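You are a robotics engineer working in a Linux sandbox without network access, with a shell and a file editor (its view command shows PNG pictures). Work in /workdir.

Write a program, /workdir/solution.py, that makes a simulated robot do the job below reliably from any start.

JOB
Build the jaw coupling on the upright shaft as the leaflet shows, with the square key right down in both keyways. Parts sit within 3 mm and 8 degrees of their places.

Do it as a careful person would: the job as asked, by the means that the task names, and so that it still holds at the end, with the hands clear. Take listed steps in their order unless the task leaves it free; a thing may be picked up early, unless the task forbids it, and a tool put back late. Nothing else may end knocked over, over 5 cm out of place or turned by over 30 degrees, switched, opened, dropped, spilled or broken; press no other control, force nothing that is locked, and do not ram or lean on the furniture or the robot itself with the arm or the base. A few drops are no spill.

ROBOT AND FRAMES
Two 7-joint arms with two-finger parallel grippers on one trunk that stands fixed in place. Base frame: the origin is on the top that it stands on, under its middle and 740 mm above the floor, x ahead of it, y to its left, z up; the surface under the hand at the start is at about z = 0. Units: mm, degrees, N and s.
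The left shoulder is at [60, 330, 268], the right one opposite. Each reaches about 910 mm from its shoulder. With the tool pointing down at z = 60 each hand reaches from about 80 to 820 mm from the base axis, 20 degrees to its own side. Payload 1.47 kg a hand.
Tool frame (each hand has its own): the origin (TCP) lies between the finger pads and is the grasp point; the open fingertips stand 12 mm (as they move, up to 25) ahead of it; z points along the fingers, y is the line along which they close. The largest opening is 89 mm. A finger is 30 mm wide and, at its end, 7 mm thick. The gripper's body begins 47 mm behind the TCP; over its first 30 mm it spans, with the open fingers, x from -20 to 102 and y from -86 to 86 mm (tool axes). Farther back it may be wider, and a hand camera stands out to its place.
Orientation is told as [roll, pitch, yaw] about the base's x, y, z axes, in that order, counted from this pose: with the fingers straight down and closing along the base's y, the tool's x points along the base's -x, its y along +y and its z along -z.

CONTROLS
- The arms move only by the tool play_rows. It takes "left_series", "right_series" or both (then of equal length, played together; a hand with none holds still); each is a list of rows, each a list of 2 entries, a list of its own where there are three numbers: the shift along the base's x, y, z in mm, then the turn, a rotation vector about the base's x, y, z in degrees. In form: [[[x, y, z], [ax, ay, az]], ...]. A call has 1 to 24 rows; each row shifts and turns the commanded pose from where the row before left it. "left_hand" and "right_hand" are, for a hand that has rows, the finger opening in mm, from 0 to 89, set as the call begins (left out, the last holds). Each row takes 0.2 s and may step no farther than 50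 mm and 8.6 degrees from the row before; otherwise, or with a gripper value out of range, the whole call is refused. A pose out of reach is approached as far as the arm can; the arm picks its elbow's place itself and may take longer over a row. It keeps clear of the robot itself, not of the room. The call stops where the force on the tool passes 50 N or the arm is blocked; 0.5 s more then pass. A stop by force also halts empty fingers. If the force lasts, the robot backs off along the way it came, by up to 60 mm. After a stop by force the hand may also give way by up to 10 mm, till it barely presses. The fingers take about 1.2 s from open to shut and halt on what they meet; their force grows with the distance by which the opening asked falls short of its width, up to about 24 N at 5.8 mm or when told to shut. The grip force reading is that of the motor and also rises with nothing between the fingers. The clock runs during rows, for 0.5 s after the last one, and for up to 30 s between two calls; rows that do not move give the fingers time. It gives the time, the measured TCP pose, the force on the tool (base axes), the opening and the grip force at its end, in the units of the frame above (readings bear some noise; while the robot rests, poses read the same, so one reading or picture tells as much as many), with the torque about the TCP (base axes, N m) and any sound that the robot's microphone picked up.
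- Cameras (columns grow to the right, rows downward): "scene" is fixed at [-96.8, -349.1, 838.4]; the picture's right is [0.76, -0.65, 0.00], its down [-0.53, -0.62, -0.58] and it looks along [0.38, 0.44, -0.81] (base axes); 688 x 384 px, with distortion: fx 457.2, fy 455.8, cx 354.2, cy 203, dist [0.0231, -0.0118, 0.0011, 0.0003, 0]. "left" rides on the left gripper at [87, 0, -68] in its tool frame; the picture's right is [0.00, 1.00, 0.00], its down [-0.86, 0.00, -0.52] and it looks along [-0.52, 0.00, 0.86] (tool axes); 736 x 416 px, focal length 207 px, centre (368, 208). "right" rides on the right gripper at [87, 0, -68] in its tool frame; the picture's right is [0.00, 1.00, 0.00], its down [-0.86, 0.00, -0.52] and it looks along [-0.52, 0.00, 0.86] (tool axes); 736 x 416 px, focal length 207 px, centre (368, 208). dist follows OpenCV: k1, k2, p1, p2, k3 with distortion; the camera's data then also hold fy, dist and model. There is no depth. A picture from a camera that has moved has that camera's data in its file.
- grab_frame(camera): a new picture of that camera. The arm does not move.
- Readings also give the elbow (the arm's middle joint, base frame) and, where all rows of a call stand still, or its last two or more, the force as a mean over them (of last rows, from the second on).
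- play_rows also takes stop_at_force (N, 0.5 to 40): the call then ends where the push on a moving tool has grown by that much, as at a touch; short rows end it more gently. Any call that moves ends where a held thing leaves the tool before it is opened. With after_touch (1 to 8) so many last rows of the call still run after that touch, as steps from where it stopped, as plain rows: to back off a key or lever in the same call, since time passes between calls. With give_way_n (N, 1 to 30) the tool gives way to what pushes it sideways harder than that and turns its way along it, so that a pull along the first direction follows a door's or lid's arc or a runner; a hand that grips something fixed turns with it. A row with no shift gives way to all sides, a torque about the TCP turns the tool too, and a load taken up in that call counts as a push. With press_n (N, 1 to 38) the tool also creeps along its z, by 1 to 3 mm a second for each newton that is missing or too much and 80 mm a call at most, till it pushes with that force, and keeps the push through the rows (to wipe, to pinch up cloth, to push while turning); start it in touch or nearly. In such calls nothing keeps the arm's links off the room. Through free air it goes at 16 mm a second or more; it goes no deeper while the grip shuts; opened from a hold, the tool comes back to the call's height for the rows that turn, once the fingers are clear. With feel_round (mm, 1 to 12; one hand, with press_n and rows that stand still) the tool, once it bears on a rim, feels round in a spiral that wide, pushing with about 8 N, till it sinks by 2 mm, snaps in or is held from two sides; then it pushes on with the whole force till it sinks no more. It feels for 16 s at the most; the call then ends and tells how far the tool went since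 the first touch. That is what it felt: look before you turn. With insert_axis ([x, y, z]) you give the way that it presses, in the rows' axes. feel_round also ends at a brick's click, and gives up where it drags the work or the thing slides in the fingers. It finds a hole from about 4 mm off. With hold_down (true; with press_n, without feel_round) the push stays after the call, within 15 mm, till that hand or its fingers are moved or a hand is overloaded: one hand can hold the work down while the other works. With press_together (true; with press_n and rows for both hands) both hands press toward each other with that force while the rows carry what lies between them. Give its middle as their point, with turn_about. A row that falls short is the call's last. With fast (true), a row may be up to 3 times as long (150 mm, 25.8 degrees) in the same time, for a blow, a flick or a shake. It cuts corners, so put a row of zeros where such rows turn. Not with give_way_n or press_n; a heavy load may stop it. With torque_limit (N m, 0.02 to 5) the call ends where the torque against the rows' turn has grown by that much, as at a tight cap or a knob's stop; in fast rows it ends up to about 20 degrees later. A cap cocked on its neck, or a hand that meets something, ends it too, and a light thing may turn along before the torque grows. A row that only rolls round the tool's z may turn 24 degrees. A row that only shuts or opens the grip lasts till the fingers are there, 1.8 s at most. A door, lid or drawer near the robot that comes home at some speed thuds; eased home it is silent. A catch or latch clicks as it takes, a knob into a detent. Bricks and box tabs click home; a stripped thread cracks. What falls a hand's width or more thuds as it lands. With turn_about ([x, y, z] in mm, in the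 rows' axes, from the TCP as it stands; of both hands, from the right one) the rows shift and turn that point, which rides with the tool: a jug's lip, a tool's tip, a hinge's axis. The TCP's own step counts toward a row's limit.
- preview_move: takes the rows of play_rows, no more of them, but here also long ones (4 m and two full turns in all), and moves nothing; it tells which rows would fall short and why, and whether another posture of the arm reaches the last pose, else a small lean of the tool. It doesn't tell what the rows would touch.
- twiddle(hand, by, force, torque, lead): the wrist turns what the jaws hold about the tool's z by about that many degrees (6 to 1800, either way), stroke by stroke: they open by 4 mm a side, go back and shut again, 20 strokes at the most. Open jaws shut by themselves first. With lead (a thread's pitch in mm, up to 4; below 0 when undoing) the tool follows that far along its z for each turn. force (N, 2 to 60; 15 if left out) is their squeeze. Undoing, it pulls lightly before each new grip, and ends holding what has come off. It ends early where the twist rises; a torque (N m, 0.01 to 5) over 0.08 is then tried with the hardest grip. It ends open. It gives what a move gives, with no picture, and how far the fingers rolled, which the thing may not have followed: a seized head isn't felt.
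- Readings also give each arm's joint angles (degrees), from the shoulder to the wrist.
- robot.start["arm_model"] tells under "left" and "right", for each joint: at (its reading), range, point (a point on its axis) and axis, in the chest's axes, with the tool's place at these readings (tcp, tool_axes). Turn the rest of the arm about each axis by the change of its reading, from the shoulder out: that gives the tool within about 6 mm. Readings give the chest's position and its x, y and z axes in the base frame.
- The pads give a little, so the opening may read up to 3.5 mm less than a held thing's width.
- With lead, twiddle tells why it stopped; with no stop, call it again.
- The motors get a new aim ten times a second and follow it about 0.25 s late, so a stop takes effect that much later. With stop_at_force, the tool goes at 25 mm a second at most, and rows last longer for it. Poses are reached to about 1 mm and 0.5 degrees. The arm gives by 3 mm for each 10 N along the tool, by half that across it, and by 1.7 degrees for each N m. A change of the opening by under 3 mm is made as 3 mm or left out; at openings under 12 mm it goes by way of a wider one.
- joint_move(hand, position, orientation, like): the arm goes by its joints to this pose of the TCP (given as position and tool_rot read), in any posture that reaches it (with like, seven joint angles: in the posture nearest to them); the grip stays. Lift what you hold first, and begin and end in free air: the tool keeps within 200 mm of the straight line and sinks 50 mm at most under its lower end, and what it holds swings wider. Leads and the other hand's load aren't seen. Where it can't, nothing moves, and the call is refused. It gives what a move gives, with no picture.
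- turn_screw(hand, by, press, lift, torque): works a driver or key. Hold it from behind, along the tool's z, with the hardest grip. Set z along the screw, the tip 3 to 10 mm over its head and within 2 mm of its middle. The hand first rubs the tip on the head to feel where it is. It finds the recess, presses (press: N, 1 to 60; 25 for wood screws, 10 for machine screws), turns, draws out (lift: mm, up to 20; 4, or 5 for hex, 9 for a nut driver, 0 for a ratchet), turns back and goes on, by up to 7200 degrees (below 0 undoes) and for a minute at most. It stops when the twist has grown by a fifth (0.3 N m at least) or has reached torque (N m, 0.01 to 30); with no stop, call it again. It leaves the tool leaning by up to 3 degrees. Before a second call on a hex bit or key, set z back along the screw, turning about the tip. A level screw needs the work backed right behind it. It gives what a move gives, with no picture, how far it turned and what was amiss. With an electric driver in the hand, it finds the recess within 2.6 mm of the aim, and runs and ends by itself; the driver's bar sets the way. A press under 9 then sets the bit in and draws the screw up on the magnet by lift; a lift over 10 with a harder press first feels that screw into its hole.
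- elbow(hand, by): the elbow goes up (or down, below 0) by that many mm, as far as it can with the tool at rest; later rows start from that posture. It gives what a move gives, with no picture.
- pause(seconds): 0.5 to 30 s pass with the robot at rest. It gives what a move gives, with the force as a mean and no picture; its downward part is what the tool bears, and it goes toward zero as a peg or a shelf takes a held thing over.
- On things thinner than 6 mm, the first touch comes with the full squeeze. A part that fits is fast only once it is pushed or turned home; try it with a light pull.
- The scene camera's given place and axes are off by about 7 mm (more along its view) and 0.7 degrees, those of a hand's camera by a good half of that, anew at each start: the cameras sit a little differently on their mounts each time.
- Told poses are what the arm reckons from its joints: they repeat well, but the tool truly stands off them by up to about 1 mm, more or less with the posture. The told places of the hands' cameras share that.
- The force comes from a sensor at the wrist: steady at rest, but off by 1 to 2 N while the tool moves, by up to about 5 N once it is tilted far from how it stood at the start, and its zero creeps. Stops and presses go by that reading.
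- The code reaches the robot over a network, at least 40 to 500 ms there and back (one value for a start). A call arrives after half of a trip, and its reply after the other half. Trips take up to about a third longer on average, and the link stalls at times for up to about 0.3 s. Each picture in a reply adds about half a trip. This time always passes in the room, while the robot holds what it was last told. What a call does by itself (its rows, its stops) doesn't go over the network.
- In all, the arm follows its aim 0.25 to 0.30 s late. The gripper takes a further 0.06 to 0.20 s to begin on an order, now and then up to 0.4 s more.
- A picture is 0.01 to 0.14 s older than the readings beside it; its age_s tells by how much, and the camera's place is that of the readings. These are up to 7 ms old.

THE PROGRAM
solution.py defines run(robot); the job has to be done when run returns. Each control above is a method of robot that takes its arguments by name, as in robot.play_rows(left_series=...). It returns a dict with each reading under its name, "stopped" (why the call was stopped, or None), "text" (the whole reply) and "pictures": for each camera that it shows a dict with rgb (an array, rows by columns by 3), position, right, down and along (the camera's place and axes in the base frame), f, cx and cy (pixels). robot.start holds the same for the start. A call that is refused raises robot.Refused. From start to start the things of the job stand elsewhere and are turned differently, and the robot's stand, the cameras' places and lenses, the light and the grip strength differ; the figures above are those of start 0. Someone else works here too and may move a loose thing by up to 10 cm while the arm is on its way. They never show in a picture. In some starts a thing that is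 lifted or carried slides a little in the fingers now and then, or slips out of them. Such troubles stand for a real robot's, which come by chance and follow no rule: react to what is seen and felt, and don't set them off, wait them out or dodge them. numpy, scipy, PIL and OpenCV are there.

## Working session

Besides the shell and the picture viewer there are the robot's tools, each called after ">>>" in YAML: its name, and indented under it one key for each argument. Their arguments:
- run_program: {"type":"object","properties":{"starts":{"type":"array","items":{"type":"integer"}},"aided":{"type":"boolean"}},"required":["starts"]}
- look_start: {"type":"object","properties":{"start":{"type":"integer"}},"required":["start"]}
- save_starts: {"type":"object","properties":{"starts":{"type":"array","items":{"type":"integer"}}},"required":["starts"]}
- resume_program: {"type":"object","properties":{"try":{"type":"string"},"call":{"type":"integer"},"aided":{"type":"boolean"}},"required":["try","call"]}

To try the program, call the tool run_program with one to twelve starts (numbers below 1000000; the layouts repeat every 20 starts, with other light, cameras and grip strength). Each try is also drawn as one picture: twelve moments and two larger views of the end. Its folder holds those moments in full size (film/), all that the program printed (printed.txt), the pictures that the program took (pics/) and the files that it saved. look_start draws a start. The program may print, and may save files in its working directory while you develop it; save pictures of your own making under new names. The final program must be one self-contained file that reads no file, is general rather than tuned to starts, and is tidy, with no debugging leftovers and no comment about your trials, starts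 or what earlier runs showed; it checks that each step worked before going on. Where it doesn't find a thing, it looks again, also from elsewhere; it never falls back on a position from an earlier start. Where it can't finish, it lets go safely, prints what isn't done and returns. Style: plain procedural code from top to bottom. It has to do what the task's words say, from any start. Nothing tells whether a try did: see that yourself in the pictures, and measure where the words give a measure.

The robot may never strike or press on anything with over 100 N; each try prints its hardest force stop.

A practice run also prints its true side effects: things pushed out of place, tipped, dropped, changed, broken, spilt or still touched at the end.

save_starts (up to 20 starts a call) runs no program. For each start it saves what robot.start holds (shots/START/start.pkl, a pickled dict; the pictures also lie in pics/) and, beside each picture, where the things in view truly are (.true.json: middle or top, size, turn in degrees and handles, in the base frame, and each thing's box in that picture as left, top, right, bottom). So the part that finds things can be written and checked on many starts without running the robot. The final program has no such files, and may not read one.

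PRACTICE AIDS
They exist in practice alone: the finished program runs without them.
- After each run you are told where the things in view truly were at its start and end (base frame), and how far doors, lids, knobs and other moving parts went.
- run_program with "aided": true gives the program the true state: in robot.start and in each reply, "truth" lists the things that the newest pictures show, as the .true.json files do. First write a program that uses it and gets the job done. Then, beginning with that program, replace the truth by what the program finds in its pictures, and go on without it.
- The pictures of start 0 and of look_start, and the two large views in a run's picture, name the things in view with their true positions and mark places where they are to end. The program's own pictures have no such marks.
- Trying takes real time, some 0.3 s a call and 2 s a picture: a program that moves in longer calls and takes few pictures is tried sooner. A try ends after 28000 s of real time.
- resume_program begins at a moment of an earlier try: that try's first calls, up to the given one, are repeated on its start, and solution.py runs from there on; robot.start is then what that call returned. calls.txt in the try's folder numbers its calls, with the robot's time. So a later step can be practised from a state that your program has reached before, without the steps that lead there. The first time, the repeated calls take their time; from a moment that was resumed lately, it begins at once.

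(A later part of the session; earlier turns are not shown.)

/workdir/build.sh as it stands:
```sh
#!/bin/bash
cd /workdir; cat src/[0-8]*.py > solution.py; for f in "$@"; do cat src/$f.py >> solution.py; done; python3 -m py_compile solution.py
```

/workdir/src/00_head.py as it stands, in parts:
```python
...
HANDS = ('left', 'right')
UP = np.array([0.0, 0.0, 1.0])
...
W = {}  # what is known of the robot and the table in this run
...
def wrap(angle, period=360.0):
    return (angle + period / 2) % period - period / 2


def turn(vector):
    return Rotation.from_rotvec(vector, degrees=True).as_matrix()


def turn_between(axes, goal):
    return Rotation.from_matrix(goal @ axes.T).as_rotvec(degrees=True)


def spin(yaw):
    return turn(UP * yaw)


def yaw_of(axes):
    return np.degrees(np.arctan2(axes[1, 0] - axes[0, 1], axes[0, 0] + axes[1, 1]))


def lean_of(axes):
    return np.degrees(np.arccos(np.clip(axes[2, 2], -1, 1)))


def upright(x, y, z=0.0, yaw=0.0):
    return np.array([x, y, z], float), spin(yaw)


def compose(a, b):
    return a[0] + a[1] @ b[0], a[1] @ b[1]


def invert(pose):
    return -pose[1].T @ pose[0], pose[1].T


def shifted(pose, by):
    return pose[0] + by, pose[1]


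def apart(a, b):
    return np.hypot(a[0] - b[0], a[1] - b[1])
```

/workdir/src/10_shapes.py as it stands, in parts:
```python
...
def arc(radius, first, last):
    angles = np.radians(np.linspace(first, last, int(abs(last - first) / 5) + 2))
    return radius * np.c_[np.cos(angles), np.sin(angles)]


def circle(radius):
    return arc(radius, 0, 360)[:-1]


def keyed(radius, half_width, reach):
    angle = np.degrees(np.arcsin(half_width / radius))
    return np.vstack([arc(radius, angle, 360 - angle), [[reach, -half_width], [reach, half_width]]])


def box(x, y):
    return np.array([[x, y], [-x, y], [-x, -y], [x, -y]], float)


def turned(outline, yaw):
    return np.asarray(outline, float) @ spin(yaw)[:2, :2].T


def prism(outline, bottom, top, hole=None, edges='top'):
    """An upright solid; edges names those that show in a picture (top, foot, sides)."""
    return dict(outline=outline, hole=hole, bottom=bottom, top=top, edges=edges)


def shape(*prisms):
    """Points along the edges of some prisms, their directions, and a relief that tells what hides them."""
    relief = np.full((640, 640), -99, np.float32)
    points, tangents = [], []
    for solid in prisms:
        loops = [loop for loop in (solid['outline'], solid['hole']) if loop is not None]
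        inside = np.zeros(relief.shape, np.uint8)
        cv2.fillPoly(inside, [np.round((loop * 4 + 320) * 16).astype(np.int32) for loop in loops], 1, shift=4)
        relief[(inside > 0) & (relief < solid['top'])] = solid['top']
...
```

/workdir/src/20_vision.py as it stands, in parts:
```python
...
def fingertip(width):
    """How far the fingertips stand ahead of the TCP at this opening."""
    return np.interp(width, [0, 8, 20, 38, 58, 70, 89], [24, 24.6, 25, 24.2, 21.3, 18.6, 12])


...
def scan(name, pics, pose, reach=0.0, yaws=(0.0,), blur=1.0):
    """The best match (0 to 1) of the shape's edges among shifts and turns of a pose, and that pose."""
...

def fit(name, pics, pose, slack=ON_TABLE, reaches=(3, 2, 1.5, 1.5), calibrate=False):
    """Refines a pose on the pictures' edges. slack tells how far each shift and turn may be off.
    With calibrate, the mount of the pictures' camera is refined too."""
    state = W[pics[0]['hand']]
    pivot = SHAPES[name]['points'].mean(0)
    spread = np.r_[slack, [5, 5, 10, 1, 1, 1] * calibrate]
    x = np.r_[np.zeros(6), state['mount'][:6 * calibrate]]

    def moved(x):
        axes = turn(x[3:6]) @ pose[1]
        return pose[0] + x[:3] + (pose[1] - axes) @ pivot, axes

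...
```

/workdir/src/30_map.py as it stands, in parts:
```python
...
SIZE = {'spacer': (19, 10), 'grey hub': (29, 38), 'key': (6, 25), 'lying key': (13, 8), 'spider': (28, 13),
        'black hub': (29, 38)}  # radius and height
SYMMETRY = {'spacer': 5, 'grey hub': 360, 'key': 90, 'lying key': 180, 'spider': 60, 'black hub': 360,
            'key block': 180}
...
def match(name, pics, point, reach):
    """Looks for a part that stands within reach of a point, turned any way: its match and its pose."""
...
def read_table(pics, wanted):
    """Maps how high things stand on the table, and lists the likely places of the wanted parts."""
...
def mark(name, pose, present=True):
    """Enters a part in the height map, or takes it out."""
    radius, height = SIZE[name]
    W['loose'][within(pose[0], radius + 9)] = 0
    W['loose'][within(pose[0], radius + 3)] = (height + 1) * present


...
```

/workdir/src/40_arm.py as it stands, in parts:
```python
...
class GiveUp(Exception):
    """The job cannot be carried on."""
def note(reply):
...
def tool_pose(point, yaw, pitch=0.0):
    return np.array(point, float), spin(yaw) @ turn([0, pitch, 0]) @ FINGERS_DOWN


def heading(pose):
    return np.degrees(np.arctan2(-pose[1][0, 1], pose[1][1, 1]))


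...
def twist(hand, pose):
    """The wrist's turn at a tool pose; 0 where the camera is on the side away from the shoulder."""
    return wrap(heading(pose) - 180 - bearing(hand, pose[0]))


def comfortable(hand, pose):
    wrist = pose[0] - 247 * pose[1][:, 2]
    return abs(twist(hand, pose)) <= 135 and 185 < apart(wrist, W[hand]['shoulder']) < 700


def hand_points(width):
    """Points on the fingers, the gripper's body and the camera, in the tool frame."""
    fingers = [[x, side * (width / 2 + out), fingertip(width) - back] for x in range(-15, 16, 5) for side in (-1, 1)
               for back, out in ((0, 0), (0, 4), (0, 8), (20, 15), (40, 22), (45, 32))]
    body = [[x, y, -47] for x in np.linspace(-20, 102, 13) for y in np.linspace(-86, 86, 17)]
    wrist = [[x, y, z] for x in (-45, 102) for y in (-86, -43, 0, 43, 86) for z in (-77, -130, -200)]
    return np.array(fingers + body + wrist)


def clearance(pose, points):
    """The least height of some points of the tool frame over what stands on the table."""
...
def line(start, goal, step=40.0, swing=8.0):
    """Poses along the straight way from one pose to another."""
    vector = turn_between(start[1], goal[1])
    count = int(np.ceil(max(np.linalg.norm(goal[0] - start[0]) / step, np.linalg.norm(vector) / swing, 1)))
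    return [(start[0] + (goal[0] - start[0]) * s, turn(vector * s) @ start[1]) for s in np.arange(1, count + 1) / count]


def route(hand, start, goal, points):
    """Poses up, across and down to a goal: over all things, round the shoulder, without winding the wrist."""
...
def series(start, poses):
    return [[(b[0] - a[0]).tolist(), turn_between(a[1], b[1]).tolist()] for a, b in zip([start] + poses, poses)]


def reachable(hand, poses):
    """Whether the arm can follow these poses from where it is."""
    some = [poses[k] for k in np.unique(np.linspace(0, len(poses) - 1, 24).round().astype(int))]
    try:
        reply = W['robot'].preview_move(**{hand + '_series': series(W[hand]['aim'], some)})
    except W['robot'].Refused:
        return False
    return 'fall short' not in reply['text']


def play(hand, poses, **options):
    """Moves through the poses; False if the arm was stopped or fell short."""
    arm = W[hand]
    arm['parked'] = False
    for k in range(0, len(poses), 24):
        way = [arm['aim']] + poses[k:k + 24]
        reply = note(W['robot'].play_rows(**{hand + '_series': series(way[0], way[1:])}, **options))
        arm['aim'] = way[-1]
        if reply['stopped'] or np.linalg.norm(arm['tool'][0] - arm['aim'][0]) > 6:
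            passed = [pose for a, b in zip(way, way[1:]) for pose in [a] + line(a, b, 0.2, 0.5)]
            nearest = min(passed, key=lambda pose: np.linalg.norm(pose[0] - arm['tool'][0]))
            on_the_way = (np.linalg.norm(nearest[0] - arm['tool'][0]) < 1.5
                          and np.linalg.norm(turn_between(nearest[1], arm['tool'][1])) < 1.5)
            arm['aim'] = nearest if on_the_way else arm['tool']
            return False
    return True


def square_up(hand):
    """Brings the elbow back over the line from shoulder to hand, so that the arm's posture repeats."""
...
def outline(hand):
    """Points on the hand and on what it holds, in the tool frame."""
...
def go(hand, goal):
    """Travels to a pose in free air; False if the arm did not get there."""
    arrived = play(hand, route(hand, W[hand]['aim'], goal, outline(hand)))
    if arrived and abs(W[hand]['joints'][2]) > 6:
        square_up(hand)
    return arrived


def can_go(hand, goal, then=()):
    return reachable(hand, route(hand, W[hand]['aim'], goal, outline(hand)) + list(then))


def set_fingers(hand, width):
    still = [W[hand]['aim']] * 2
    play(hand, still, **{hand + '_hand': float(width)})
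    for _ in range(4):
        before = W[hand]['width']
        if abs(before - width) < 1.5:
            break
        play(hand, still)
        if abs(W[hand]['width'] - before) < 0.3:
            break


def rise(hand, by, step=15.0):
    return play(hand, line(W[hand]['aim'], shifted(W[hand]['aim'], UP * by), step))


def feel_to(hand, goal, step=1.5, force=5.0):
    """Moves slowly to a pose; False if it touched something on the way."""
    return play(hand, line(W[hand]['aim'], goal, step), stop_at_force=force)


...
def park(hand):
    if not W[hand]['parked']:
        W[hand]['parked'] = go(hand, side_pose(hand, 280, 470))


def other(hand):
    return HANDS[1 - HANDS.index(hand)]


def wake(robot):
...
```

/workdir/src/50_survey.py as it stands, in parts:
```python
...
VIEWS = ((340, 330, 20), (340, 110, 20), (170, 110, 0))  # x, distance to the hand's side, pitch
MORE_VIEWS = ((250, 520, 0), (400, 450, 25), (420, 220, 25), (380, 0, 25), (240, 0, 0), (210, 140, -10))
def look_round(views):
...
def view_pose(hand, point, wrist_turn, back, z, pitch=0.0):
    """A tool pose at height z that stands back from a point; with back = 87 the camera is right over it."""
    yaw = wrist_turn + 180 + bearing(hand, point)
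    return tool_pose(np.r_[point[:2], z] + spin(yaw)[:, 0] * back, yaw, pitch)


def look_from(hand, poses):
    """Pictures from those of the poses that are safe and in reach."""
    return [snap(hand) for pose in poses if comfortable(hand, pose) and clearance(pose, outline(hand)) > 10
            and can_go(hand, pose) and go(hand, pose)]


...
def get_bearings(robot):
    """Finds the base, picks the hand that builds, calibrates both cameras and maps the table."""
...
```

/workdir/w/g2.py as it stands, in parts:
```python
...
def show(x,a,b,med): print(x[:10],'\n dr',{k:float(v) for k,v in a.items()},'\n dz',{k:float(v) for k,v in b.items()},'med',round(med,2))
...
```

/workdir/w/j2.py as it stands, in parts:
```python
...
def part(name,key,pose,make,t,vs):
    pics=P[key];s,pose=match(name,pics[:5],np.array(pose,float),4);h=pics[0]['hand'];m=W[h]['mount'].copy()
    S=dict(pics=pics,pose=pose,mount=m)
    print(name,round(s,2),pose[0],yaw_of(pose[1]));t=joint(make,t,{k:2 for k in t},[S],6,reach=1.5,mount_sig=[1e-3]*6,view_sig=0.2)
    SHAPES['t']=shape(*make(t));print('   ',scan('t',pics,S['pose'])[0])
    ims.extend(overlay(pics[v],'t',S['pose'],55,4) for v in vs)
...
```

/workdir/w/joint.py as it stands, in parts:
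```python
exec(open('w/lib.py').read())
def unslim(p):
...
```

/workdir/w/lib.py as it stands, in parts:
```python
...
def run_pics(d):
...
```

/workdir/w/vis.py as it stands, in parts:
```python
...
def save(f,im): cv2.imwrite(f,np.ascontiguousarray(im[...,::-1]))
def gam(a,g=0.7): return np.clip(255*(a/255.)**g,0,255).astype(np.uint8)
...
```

View /workdir/w/a.png

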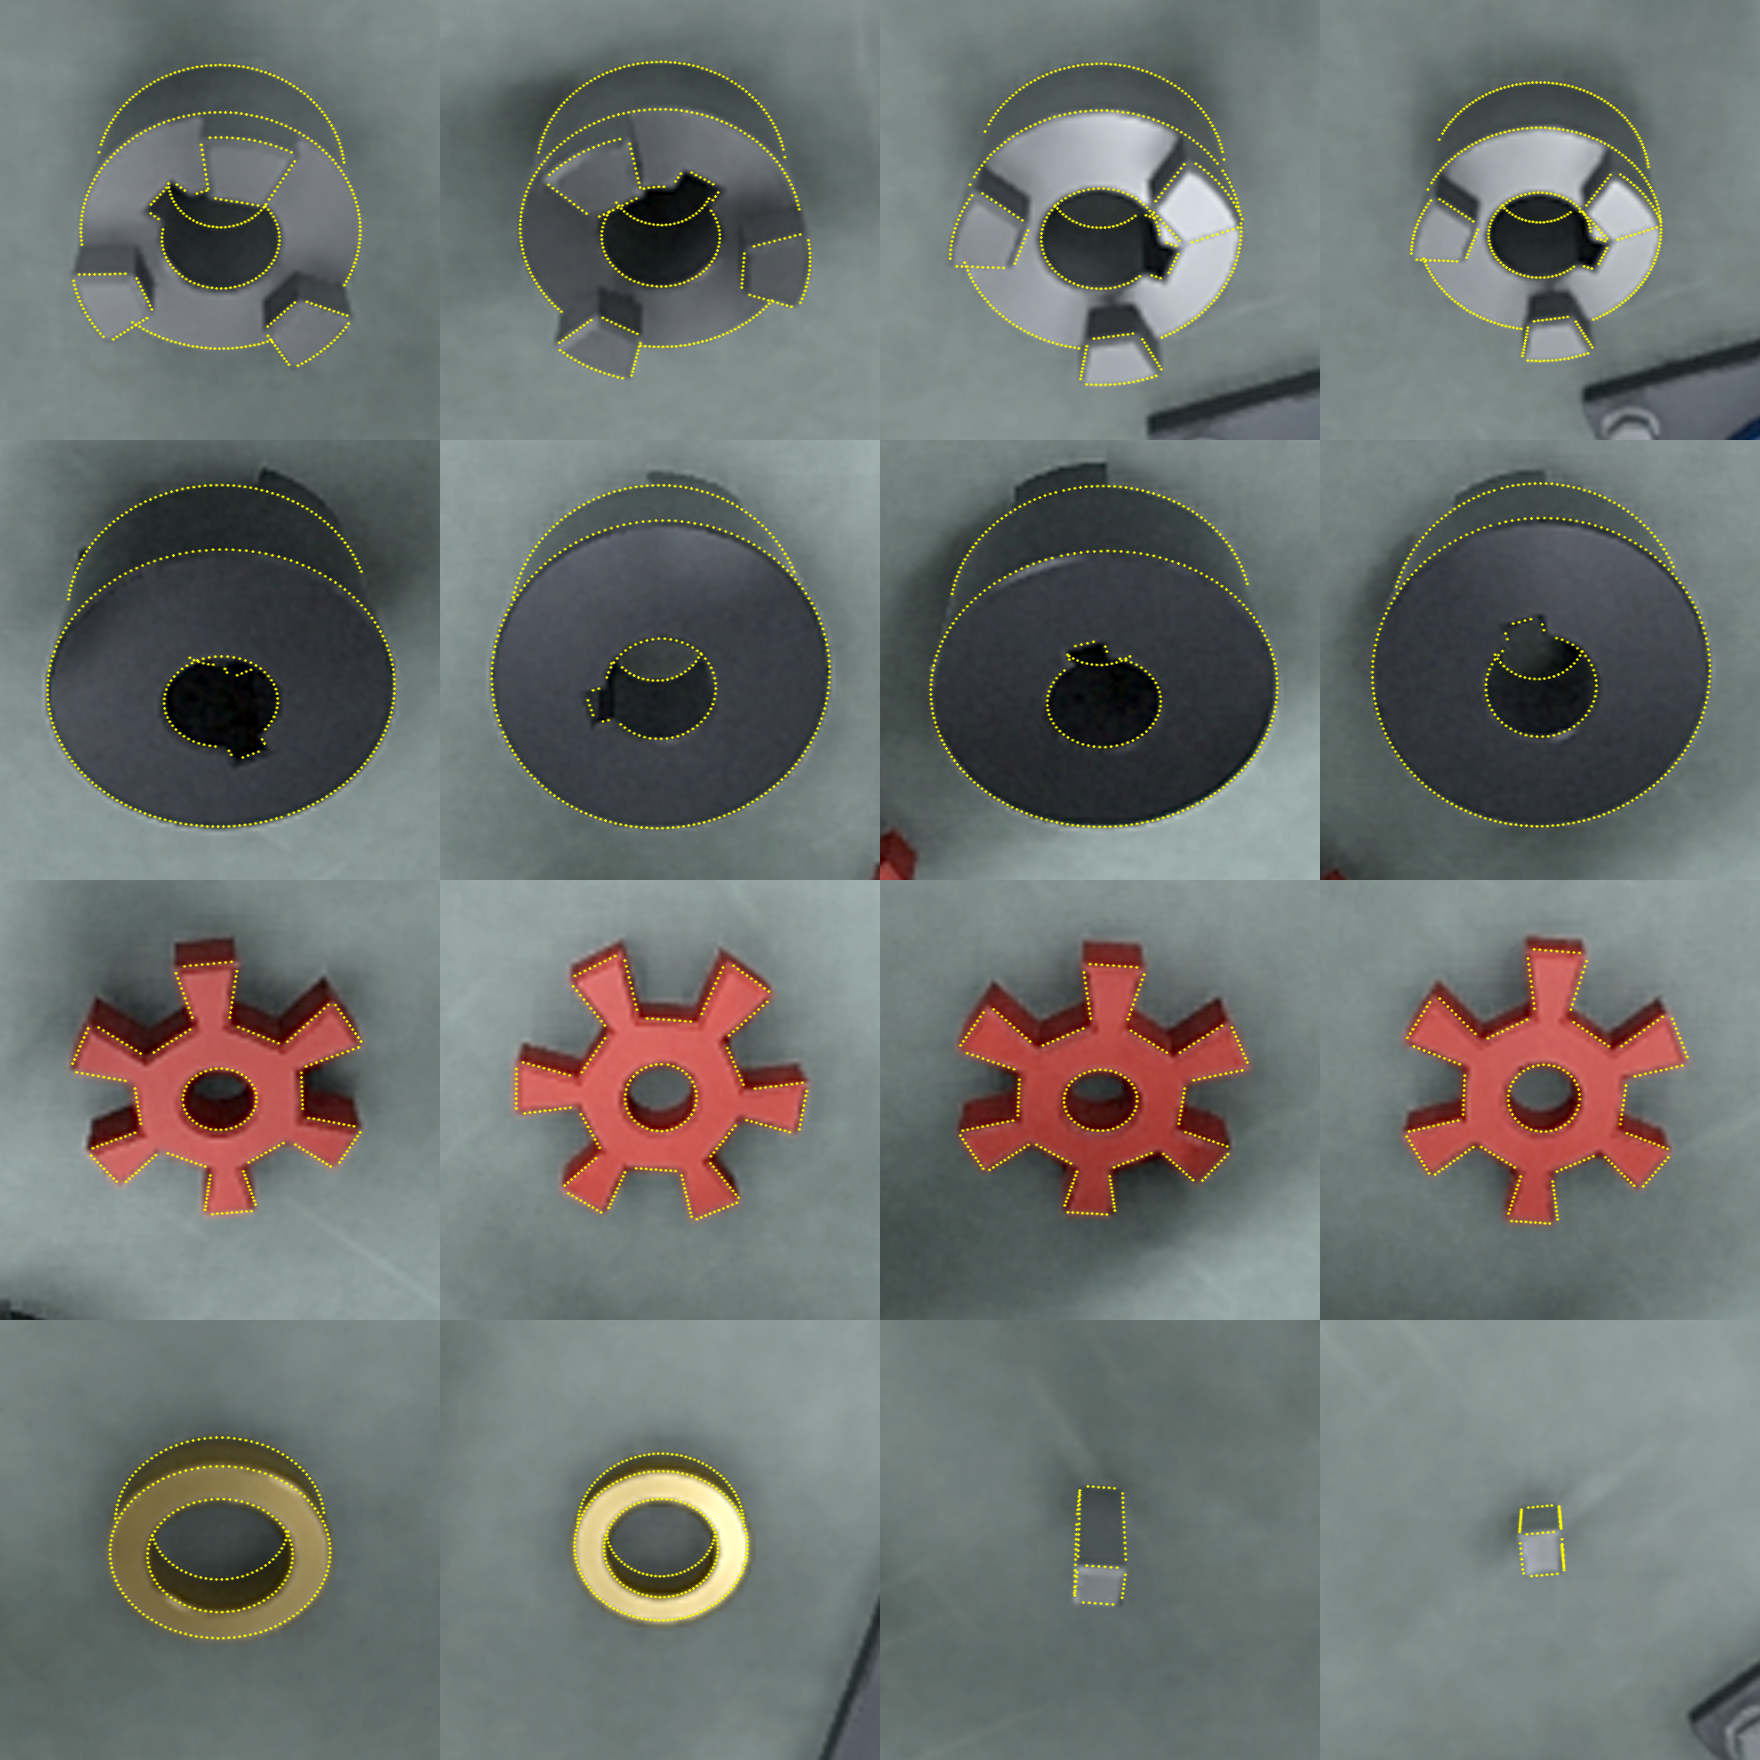

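```bash
cd /workdir && python3 - <<'E'
s=open('src/10_shapes.py').read()
a=s.index("def shape(");
s=s[:a]+'''def prism_edges(solid):
    """Points along a prism's edges, each with its direction: rows of x, y, z, dx, dy, dz."""
    rows = []
    for loop in solid['loops']:
        steps = np.roll(loop, -1, 0) - loop
        marks = np.r_[0, np.cumsum(np.linalg.norm(steps, axis=1))]
        steps /= np.diff(marks)[:, None]
        sharp = np.sum(steps * np.roll(steps, 1, 0), 1) < 0.9
        corners = np.r_[marks[:-1][sharp], marks[:-1][sharp] + marks[-1], -9]
        along = np.arange(0.5, marks[-1], 1.0 if marks[-1] < 150 or sharp.sum() > 4 else 2.0)
        along = along[np.abs(along[:, None] - corners).min(1) > 0.9]
        side = np.searchsorted(marks, along) - 1
        flat = np.c_[loop[side] + steps[side] * (along - marks[side])[:, None], steps[side]]
        rows += [[x, y, solid[end], dx, dy, 0] for end in ('top', 'foot') if end in solid['edges']
                 for x, y, dx, dy in flat]
        if 'sides' in solid['edges']:
            rows += [[x, y, z, 0, 0, 1] for x, y in loop[sharp] for z in np.arange(solid['foot'] + 1.5, solid['top'] - 1)]
    return rows


def shape(*solids):
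    """The edges of some prisms, and a relief (4 cells to the mm) that tells what hides them."""
    relief = np.full((640, 640), -99, np.float32)
    covers = []
    for solid in solids:
        inside = np.zeros(relief.shape, np.uint8)
        cv2.fillPoly(inside, [np.round((loop * 4 + 320) * 16).astype(np.int32) for loop in solid['loops']], 1, shift=4)
        relief[(inside > 0) & (relief < solid['top'])] = solid['top']
        covers.append(cv2.dilate(inside, np.ones((5, 5), np.uint8)))
    edges = np.array([row for solid in solids for row in prism_edges(solid) if not any(
        beside is not solid and beside['foot'] - 0.1 < row[2] < beside['top'] + 0.1
        and cover[round(row[1] * 4 + 320), round(row[0] * 4 + 320)] for beside, cover in zip(solids, covers))])
    return dict(points=edges[:, :3], tangents=edges[:, 3:], relief=cv2.erode(relief, np.ones((3, 3), np.uint8)))


JAW = np.vstack([arc(29, -18, 18), arc(16.9, 18, -18)[[0, -1]]])
LOBE = [[16.05, -3], [27.8, -5.5], [27.8, 5.5], [16.05, 3]]
ROUND_BASE = [prism(circle(46.3), 10, 14.9), prism(circle(40), 15, 28, edges=''), prism(circle(36), 15, 42, edges=''),
              prism(circle(32.75), 50, 54.55), prism(circle(15.3), 55, 59.05)]
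BOLTS = [prism(turned(circle(4.3) + [26.05, 0], yaw), 55, 56.2) for yaw in (0, 120, 240)]
SHAPES = {
    'round base': shape(*ROUND_BASE, prism(circle(11.1), 60, 96.3)),
    'base': shape(*ROUND_BASE, *BOLTS, prism(box(64.1, 64.1), 0, 9.85), prism(keyed(11.1, 4.9, 7.2), 60, 96.3)),
    'spacer': shape(prism(circle(18.8), 0.7, 9.8, circle(12.4), 'top foot')),
    'grey hub': shape(prism(circle(28.85), 1, 26.1, keyed(12.2, 4.3, 16.3), 'top foot'),
                      *[prism(turned(JAW, yaw), 26.1, 37.7) for yaw in (60, 180, 300)]),
    'key': shape(prism(box(4, 4), 0.5, 24.6, edges='top foot sides')),
    'lying key': shape(prism(box(12.4, 4), 0.3, 7.8, edges='top foot sides')),
    'spider': shape(prism(np.vstack([turned(LOBE, yaw) for yaw in range(30, 360, 60)]), 0, 12.9, circle(6.9))),
    'black hub': shape(prism(circle(28.9), 13, 38, keyed(9.5, 3.1, 12.55), 'top foot'),
                       *[prism(turned(JAW, yaw), 0.5, 13, edges='foot sides') for yaw in (0, 120, 240)]),
    'key block': shape(prism(box(25, 20), 0, 11, box(4.5, 4.5))),
}


'''
s=s.replace('''def prism(outline, bottom, top, hole=None, edges='top'):''','''def prism(outline, foot, top, hole=None, edges='top'):''')
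s=s.replace("return dict(outline=outline, hole=hole, bottom=bottom, top=top, edges=edges)","return dict(loops=[outline] if hole is None else [outline, hole], foot=foot, top=top, edges=edges)")
open('src/10_shapes.py','w').write(s)
s=open('src/40_arm.py').read()
s=s.replace("((0, 0), (0, 4), (0, 8), (20, 15), (40, 22), (45, 32))","((0, 0), (0, 4), (0, 7), (6, 12), (20, 15), (40, 24), (50, 45))")
open('src/40_arm.py','w').write(s)
s=open('src/20_vision.py').read()
s=s.replace("reaches=(3, 2, 1.5, 1.5), calibrate=False):","reaches=(3, 2, 1.5, 1.5), calibrate=False, frame=np.eye(3)):")
s=s.replace('''slack tells how far each shift and turn may be off.
''','''slack tells how far each shift and turn may be off, in
    the axes of frame.''').replace("frame.    With","frame. With")
s=s.replace("""        axes = turn(x[3:6]) @ pose[1]
        return pose[0] + x[:3] + (pose[1] - axes) @ pivot, axes""","""        axes = turn(frame @ x[3:6]) @ pose[1]
        return pose[0] + frame @ x[:3] + (pose[1] - axes) @ pivot, axes""")
open('src/20_vision.py','w').write(s)
E
cat > src/60_pick.py <<'E'
# ---------------------------------------------------------------- finding and taking a part

# the width that the fingers close on, and the height of their tips over the part's foot
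GRIP = {'spacer': (38, 1.5), 'grey hub': (58, 8), 'key': (8, 19), 'lying key': (8, 1.3), 'spider': (55.6, 6.5),
        'black hub': (58, 16)}
LEAST_MATCH = {'spacer': 0.35, 'grey hub': 0.28, 'key': 0.2, 'lying key': 0.25, 'spider': 0.35, 'black hub': 0.28}
HOVER = 45.0


def part_of(name):
    return 'key' if name == 'lying key' else name


def survey(views):
    read_table(look_round(views), W['to do'])


def look_at(name, point):
    """A near picture of a place on the table, from right above it where an arm can get there."""
    height = SIZE[name][1]
    for back, pitch in ((87, 0), (40, 0), (0, 0), (0, -20), (-40, -25)):
        for hand in (W['main'], other(W['main'])):
            poses = [view_pose(hand, point, wrist_turn, back, z, pitch) for z in (height + 55, height + 95, height + 135)
                     for wrist_turn in (0, 45, -45, 90, -90, 130, -130)]
            poses = [pose for pose in poses if comfortable(hand, pose) and clearance(pose, hand_points(89)) > 15
                     and apart(pose[0], W[other(hand)]['shoulder']) > 240 and apart(pose[0], (0, 0)) > 110]
            for pose in poses[:3]:
                park(other(hand))
                if can_go(hand, pose) and go(hand, pose):
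                    return snap(hand)
    return None


def locate(part):
    """The shape (for the key: standing or lying) and pose of a part on the table, and the picture that shows it."""
    for views in (None, VIEWS, VIEWS + MORE_VIEWS):
        if views:
            survey(views)
        for name, guess in W['places'].get(part, [])[:3]:
            pic = look_at(name, guess[0])
            if pic is None:
                continue
            names = ('key', 'lying key') if part == 'key' else (part,)
            score, pose, name = max(((*match(name, [pic], guess[0], 10), name) for name in names), key=lambda t: t[0])
            log('locate', name, round(score, 2), pose[0][:2], round(yaw_of(pose[1]), 1))
            if score > LEAST_MATCH[name]:
                W['places'][part] = [(name, pose)]
                return name, pose, pic
    raise GiveUp(f'the {part} was not found')


def grasp_pose(name, pose, yaw, pitch=0.0, edge=0.0, shift=0.0):
    """The tool pose that grips a part. The point of the fingertips' edge that lies edge mm from their middle
    comes over the part's middle, or shift mm beside it."""
    width, height = GRIP[name]
    axes = tool_pose(pose[0], yaw, pitch)[1]
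    point = pose[0] + UP * (height + (15 - abs(edge)) * abs(np.sin(np.radians(pitch)))) + spin(yaw)[:, 0] * shift
    return point - axes @ [edge, 0, fingertip(width)], axes


def grasp_yaws(name, pose):
    """The headings of the tool, counted from the part's own, at which the fingers meet the part squarely."""
    return np.arange(0, 360, {'key': 90, 'lying key': 180, 'spider': 60}.get(name, 15))


def opening(name):
    return GRIP[name][0] + 14


def fits(hand, name, pose, room=0.8):
    """Whether the hand, open or shut on the part, is clear of all else at this pose."""
    return comfortable(hand, pose) and all(clearance(pose, hand_points(width)) > room
                                           for width in (GRIP[name][0], opening(name) + 3))


def choose(hand, name, pose, goals, styles=({},)):
    """The easiest way to take a part to one of some goal poses: the grasp's arguments and the goal, or None."""
    mark(name, pose, False)
    ways = []
    for style in styles:
        for yaw in grasp_yaws(name, pose):
            grasp = grasp_pose(name, pose, yaw + yaw_of(pose[1]), **style)
            if fits(hand, name, grasp):
                tight = not all(fits(hand, name, shifted(grasp, way)) for way in np.eye(3)[:2].repeat(2, 0) * [[6], [-6]] * 2) if 0 else 0
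                ends = [(compose(goal, compose(invert(pose), grasp)), goal) for goal in goals]
                ends = sorted(ends, key=lambda end: abs(twist(hand, end[0])))
                for release, goal in [end for end in ends[:3] if fits(hand, name, shifted(end[0], UP * end[1][0][2] * 0.7))][:1]:
                    effort = twist(hand, grasp) ** 2 + twist(hand, release) ** 2 + 900 * sum(map(abs, style.values()))
                    ways.append((effort, grasp, release, yaw, style, goal))
    mark(name, pose)
    if ways:
        park(other(hand))
    for _, grasp, release, yaw, style, goal in sorted(ways, key=lambda way: way[0])[:14]:
        over = shifted(grasp, UP * HOVER)
        onward = [grasp, over] + route(hand, over, shifted(release, UP * HOVER), hand_points(opening(name)))[::3] + [release]
        if can_go(hand, over, onward, must=[grasp, release]):
            return dict(hand=hand, yaw=yaw, style=style, goal=goal)
    return None


def take(way, name, pose, pic):
    """Picks a part up; False if it is no longer there or is not gripped as it should be."""
    hand, pics = way['hand'], [pic]

    def grasp():
        return grasp_pose(name, pose, way['yaw'] + yaw_of(pose[1]), **way['style'])

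    def look_again():
        pics.append(snap(hand))
        score, seen = scan(name, pics[-1:], pose, 3.6)
        log('again', round(score, 2), seen[0] - pose[0])
        if score < 0.7 * LEAST_MATCH[name]:
            return None
        if apart(seen[0], pose[0]) > 2.5 or pics[0]['hand'] != hand:
            del pics[:-1]
        return fit(name, pics, seen)

    set_fingers(hand, opening(name))
    if not go(hand, shifted(grasp(), UP * HOVER)):
        return False
    pose = look_again()
    if pose is None:
        return False
    play(hand, line(W[hand]['aim'], shifted(grasp(), UP * (HOVER - 5))))
    arrived = feel_to(hand, shifted(grasp(), UP * 6), 4.0, 6.0) and feel_to(hand, grasp(), 1.5, 6.0)
    pose = look_again() if arrived else None
    if pose is not None:
        before = fit(name, pics[-1:], pose)
        set_fingers(hand, 0)
        pic = snap(hand)
        after = fit(name, [pic], scan(name, [pic], before, 2.4, (-4, 0, 4))[1])
        pose = (pose[0] + after[0] - before[0], after[1] @ before[1].T @ pose[1])
        W[hand]['held'] = (name, compose(invert(W[hand]['tool']), pose))
        W[hand]['seen'] = compose(invert(W[hand]['tool']), after)
        log('took', name, W[hand]['width'], 'grip', W[hand]['held'][1][0], 'seen', W[hand]['seen'][0], 'yaw', round(wrap(yaw_of(pose[1]) - heading(W[hand]['tool']), 30), 1), round(scan(name, [pic], after)[0], 2))
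        if holding(hand):
            mark(name, pose, False)
            rise(hand, 12, 4.0)
            return rise(hand, HOVER - 12)
        let_go(hand)
    rise(hand, HOVER)
    return False


def holding(hand):
    return -4.5 < W[hand]['width'] - GRIP[W[hand]['held'][0]][0] < 2.5


def let_go(hand):
    set_fingers(hand, opening(W[hand]['held'][0]))
    W[hand]['held'] = None


E
python3 - <<'E'
s=open('/workdir/src/60_pick.py').read()
a=s.index("                tight = not all");b=s.index("                ends = [(compose")
s=s[:a]+s[b:]
s=s.replace("""        onward = [grasp, over] + route(hand, over, shifted(release, UP * HOVER), hand_points(opening(name)))[::3] + [release]
        if can_go(hand, over, onward, must=[grasp, release]):""","""        onward = route(hand, over, shifted(release, UP * HOVER), hand_points(opening(name)))
        if can_go(hand, over, [grasp, over] + thinned(onward, 9) + [release]):""")
open('/workdir/src/60_pick.py','w').write(s)
s=open('/workdir/src/40_arm.py').read()
a=s.index("def reachable");b=s.index("def play(")
s=s[:a]+'''def thinned(poses, most):
    return [poses[k] for k in np.unique(np.linspace(len(poses) - 1, 0, most, endpoint=False).round().astype(int))]


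'''+s[b:]
a=s.index("def can_go");b=s.index("def set_fingers")
s=s[:a]+'''def can_go(hand, goal, then=()):
    """Whether the arm can travel to a pose, and on through up to twelve more."""
    poses = thinned(route(hand, W[hand]['aim'], goal, outline(hand)), 12) + list(then)
    try:
        reply = W['robot'].preview_move(**{hand + '_series': series(W[hand]['aim'], poses)})
    except W['robot'].Refused:
        return False
    return 'fall short' not in reply['text']


'''+s[b:]
open('/workdir/src/40_arm.py','w').write(s)
E
cat > src/90_dev.py <<'E'
import pickle, time
np.set_printoptions(precision=1, suppress=True, linewidth=200, legacy='1.25')
META = dict(pics=[], events=[])
def log(*a):
    print(f"[{W.get('calls',0)}]", *[round(float(x), 2) if isinstance(x, (float, np.floating)) else x for x in a])
_snap = snap
def snap(hand):
    import inspect
    pic = _snap(hand)
    META['pics'].append(dict(hand=hand, tool=pic['tool'], width=pic['width'], position=pic['position'], sum=pic['rgb'].sum(dtype=float), tag=[f.function for f in inspect.stack()[1:4]], held=W[hand]['held'], call=W['calls']))
    return pic
class Counted:
    def __init__(s, r): s.r = r; s.start = r.start; s.Refused = r.Refused
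    def __getattr__(s, k):
        def f(**a):
            W['calls'] = W.get('calls', 0) + 1
            r = getattr(s.r, k)(**a); W['last'] = r
            if k != 'preview_move' and ('fall short' in r['text'] or 'fell short' in r['text'] or (r.get('stopped') and 'stop_at_force' not in a and 'press_n' not in a)): log('!!', k, r.get('stopped'), [l[:200] for l in r['text'].split('\n') if 'short' in l])
            return r
        return f
def dump():
    META.update(mount={h: W[h]['mount'] for h in HANDS}, base=W.get('base'))
    pickle.dump(META, open('meta.pkl', 'wb'))
    pickle.dump({k: v for k, v in W.items() if k not in ('robot', 'last')}, open('W.pkl', 'wb'))
E
cat > src/x2.py <<'E'
SEAT={'spacer':(60,97),'grey hub':(70,97),'key':(72,97),'spider':(96,108),'black hub':(97,109)}
def put(name):
    h=W['main'];b=W['base'];z,entry=SEAT[name]
    set_fingers(h,89)
    nm,pose,pic=locate(name)
    goals=[compose(b,upright(12 if name=='key' else 0,0,z,y)) for y in range(0,360,max(15,SYMMETRY[name]))]
    way=choose(h,nm,pose,goals)
    if not way: raise GiveUp('no way')
    if not take(way,nm,pose,pic): raise GiveUp('not taken')
    grip=W[h]['held'][1];goal=way['goal']
    def at(zz): 
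        p=compose(shifted(goal,UP*(zz-z)),invert(grip)); return tool_pose(p[0],heading(p))
    go(h,at(entry+20));square_up(h);play(h,line(W[h]['aim'],at(entry+6),3))
    pic=snap(h);tool=W[h]['tool'];ref=compose(tool,W[h]['seen'])
    now=fit(name,[pic],ref,(10,10,10,10,10,10),frame=tool[1]);flat=fit(name,[pic],ref)
    bb=fit('base',[pic],b)
    log('hover',scan(name,[pic],now)[0],'6dof',(now[0]-ref[0])@tool[1],turn_between(ref[1],now[1])@tool[1],'flat',(flat[0]-ref[0])@tool[1],turn_between(ref[1],flat[1])[2],'base',(bb[0]-b[0])@tool[1],'tool-aim',tool[0]-W[h]['aim'][0],turn_between(W[h]['aim'][1],tool[1]))
    end={'key':90,'spider':102.5}.get(name,z-4)
    ok=feel_to(h,at(end),1.0,5)
    r=note(W['robot'].pause(seconds=0.5))
    log('down',ok,'foot z',compose(W[h]['tool'],grip)[0]-b[0],r[h+'_contact_force']);snap(h)
    let_go(h);rise(h,50,8);W['top']=max(W['top'],z+SIZE[name][1]);W['to do'].remove(name)
    set_fingers(h,89)
    pics=look_from(h,[view_pose(h,b[0],*v) for v in ((-60,60,W['top']+45),(60,60,W['top']+45))])
    f=fit(name,pics,goal,(5,5,5,2,2,5))
    log('seated',scan(name,pics,f)[0],f[0]-b[0],wrap(yaw_of(f[1])-yaw_of(goal[1])),lean_of(f[1]))
def run(robot):
    wake(Counted(robot)); W['to do']=['spacer','grey hub','key','spider','black hub']
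    try:
        get_bearings(robot)
        log(W['main'],W['base'][0],W['left']['mount'],W['right']['mount'])
        for name in list(W['to do']): put(name)
    except GiveUp as e: print(e)
    finally: dump()
E
./build.sh 90_dev x2; time python3 -c "import solution"
```

```text
real	0m0.522s
user	0m0.581s
sys	0m0.076s
```

>>> run_program:
  starts: [74]

```text
start 74: the program ran to its end; ended at 195 s after 134 calls; force stops 0; side effects: none; picture: runs/010_start74/film.png
truly, at the start (base frame, mm): brass spacer middle [478.0, -67.0, 5.0], turned 4.0 degrees; grey jaw hub middle [410.0, 170.0, 19.0], turned -22.0 degrees; square key middle [441.0, -4.0, 13.0], turned 115.0 degrees; red spider middle [208.0, -147.0, 7.0], turned 83.0 degrees; black jaw hub middle [281.0, -243.0, 19.0], turned 1.0 degrees; key block middle [405.0, 50.0, 6.0], turned -90.0 degrees; leaflet middle [693.0, -198.0, 133.0], turned -84.0 degrees
truly, at the end (base frame, mm): brass spacer middle [335.0, -100.0, 67.0], turned 31.0 degrees; grey jaw hub middle [335.0, -100.0, 91.0], turned -85.0 degrees; square key middle [441.0, -4.0, 13.0], turned 115.0 degrees; red spider middle [208.0, -147.0, 7.0], turned 83.0 degrees; black jaw hub middle [281.0, -243.0, 19.0], turned 1.0 degrees; key block middle [405.0, 50.0, 6.0], turned -90.0 degrees; leaflet middle [693.0, -198.0, 133.0], turned -84.0 degrees
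[45] right [ 335.9 -100.2   -0. ] [ 0.4  2.5  5.8 -0.2 -0.6 -0.4] [-0.7  1.3 -3.3  0.3 -0.3 -0.1]
[49] locate spacer 0.81 [478.6 -67.7] -0.6
[54] again 0.65 [1.2 0.  0. ]
[58] again 0.56 [0. 0. 0.]
[61] took spacer 37.6 grip [ 0.6  0.4 25.7] seen [ 0.7  0.4 25.7] yaw -10.0 0.56
[67] hover 0.57 6dof [-1.6 -0.   1. ] [-0.7 -0.7  0.4] flat [-0.7 -0.   0. ] 1.69 base [0.2 0.  0. ] tool-aim [ 0.2 -0.2 -0.3] [ 0.2  0.1 -0. ]
[70] down False foot z [ 0.8  0.5 62.3] [2.9, 2.1, -1.2]
[82] seated 0.52 [-0.2  0.  60.1] -0.17 1.32
[87] locate grey hub 0.5 [410.9 169.3] -112.2
[92] again 0.49 [0.  1.2 0. ]
[96] again 0.37 [1.2 0.  0. ]
[99] took grey hub 58.0 grip [-0.7  0.7 29.1] seen [-0.2  0.5 29.1] yaw 13.5 0.43
[106] hover 0.05 6dof [-0.2 -0.1  0.9] [-1.3 -0.9  1.2] flat [ 1.5 -0.7  0. ] -0.57 base [0.2 0.2 0. ] tool-aim [-0.1 -0.6 -0. ] [ 0.  -0.1 -0. ]
[109] down False foot z [ 0.5 -0.5 77.5] [-0.2, -0.1, -3.2]
[121] seated 0.57 [ 0.4 -0.8 70.1] 2.67 1.23
[126] locate key 0.17 [442.1  -5. ] 118.9
[130] locate lying key 0.28 [446.9 -11.5] -66.8
[134] again 0.17 [-1.2 -1.2  0. ]
not taken
```

```bash
cd /workdir && cat > w/show.py <<'E'
exec(open('w/lib.py').read())
# usage: show.py run first last [r k]
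d='runs/'+sys.argv[1];P=run_pics(d);a,b=int(sys.argv[2]),int(sys.argv[3])
ims=[]
for p in P:
    n=int(p['file'][:3]) if p['file'][3]=='_' else int(p['file'][:4])
    if a<=n<=b:
        im=gam(cv2.resize(p['rgb'][10:290,228:508].astype(np.uint8),None,fx=1.7,fy=1.7,interpolation=cv2.INTER_CUBIC)).copy()
        cv2.putText(im,p['file'][:-4]+' '+str((p.get('tag') or [''])[0]),(5,20),0,.6,(255,255,0),2);ims.append(im)
save('w/a.png',mosaic(ims,4))
E
python3 w/show.py 010_start74 46 140
```

```text
(no output)
```

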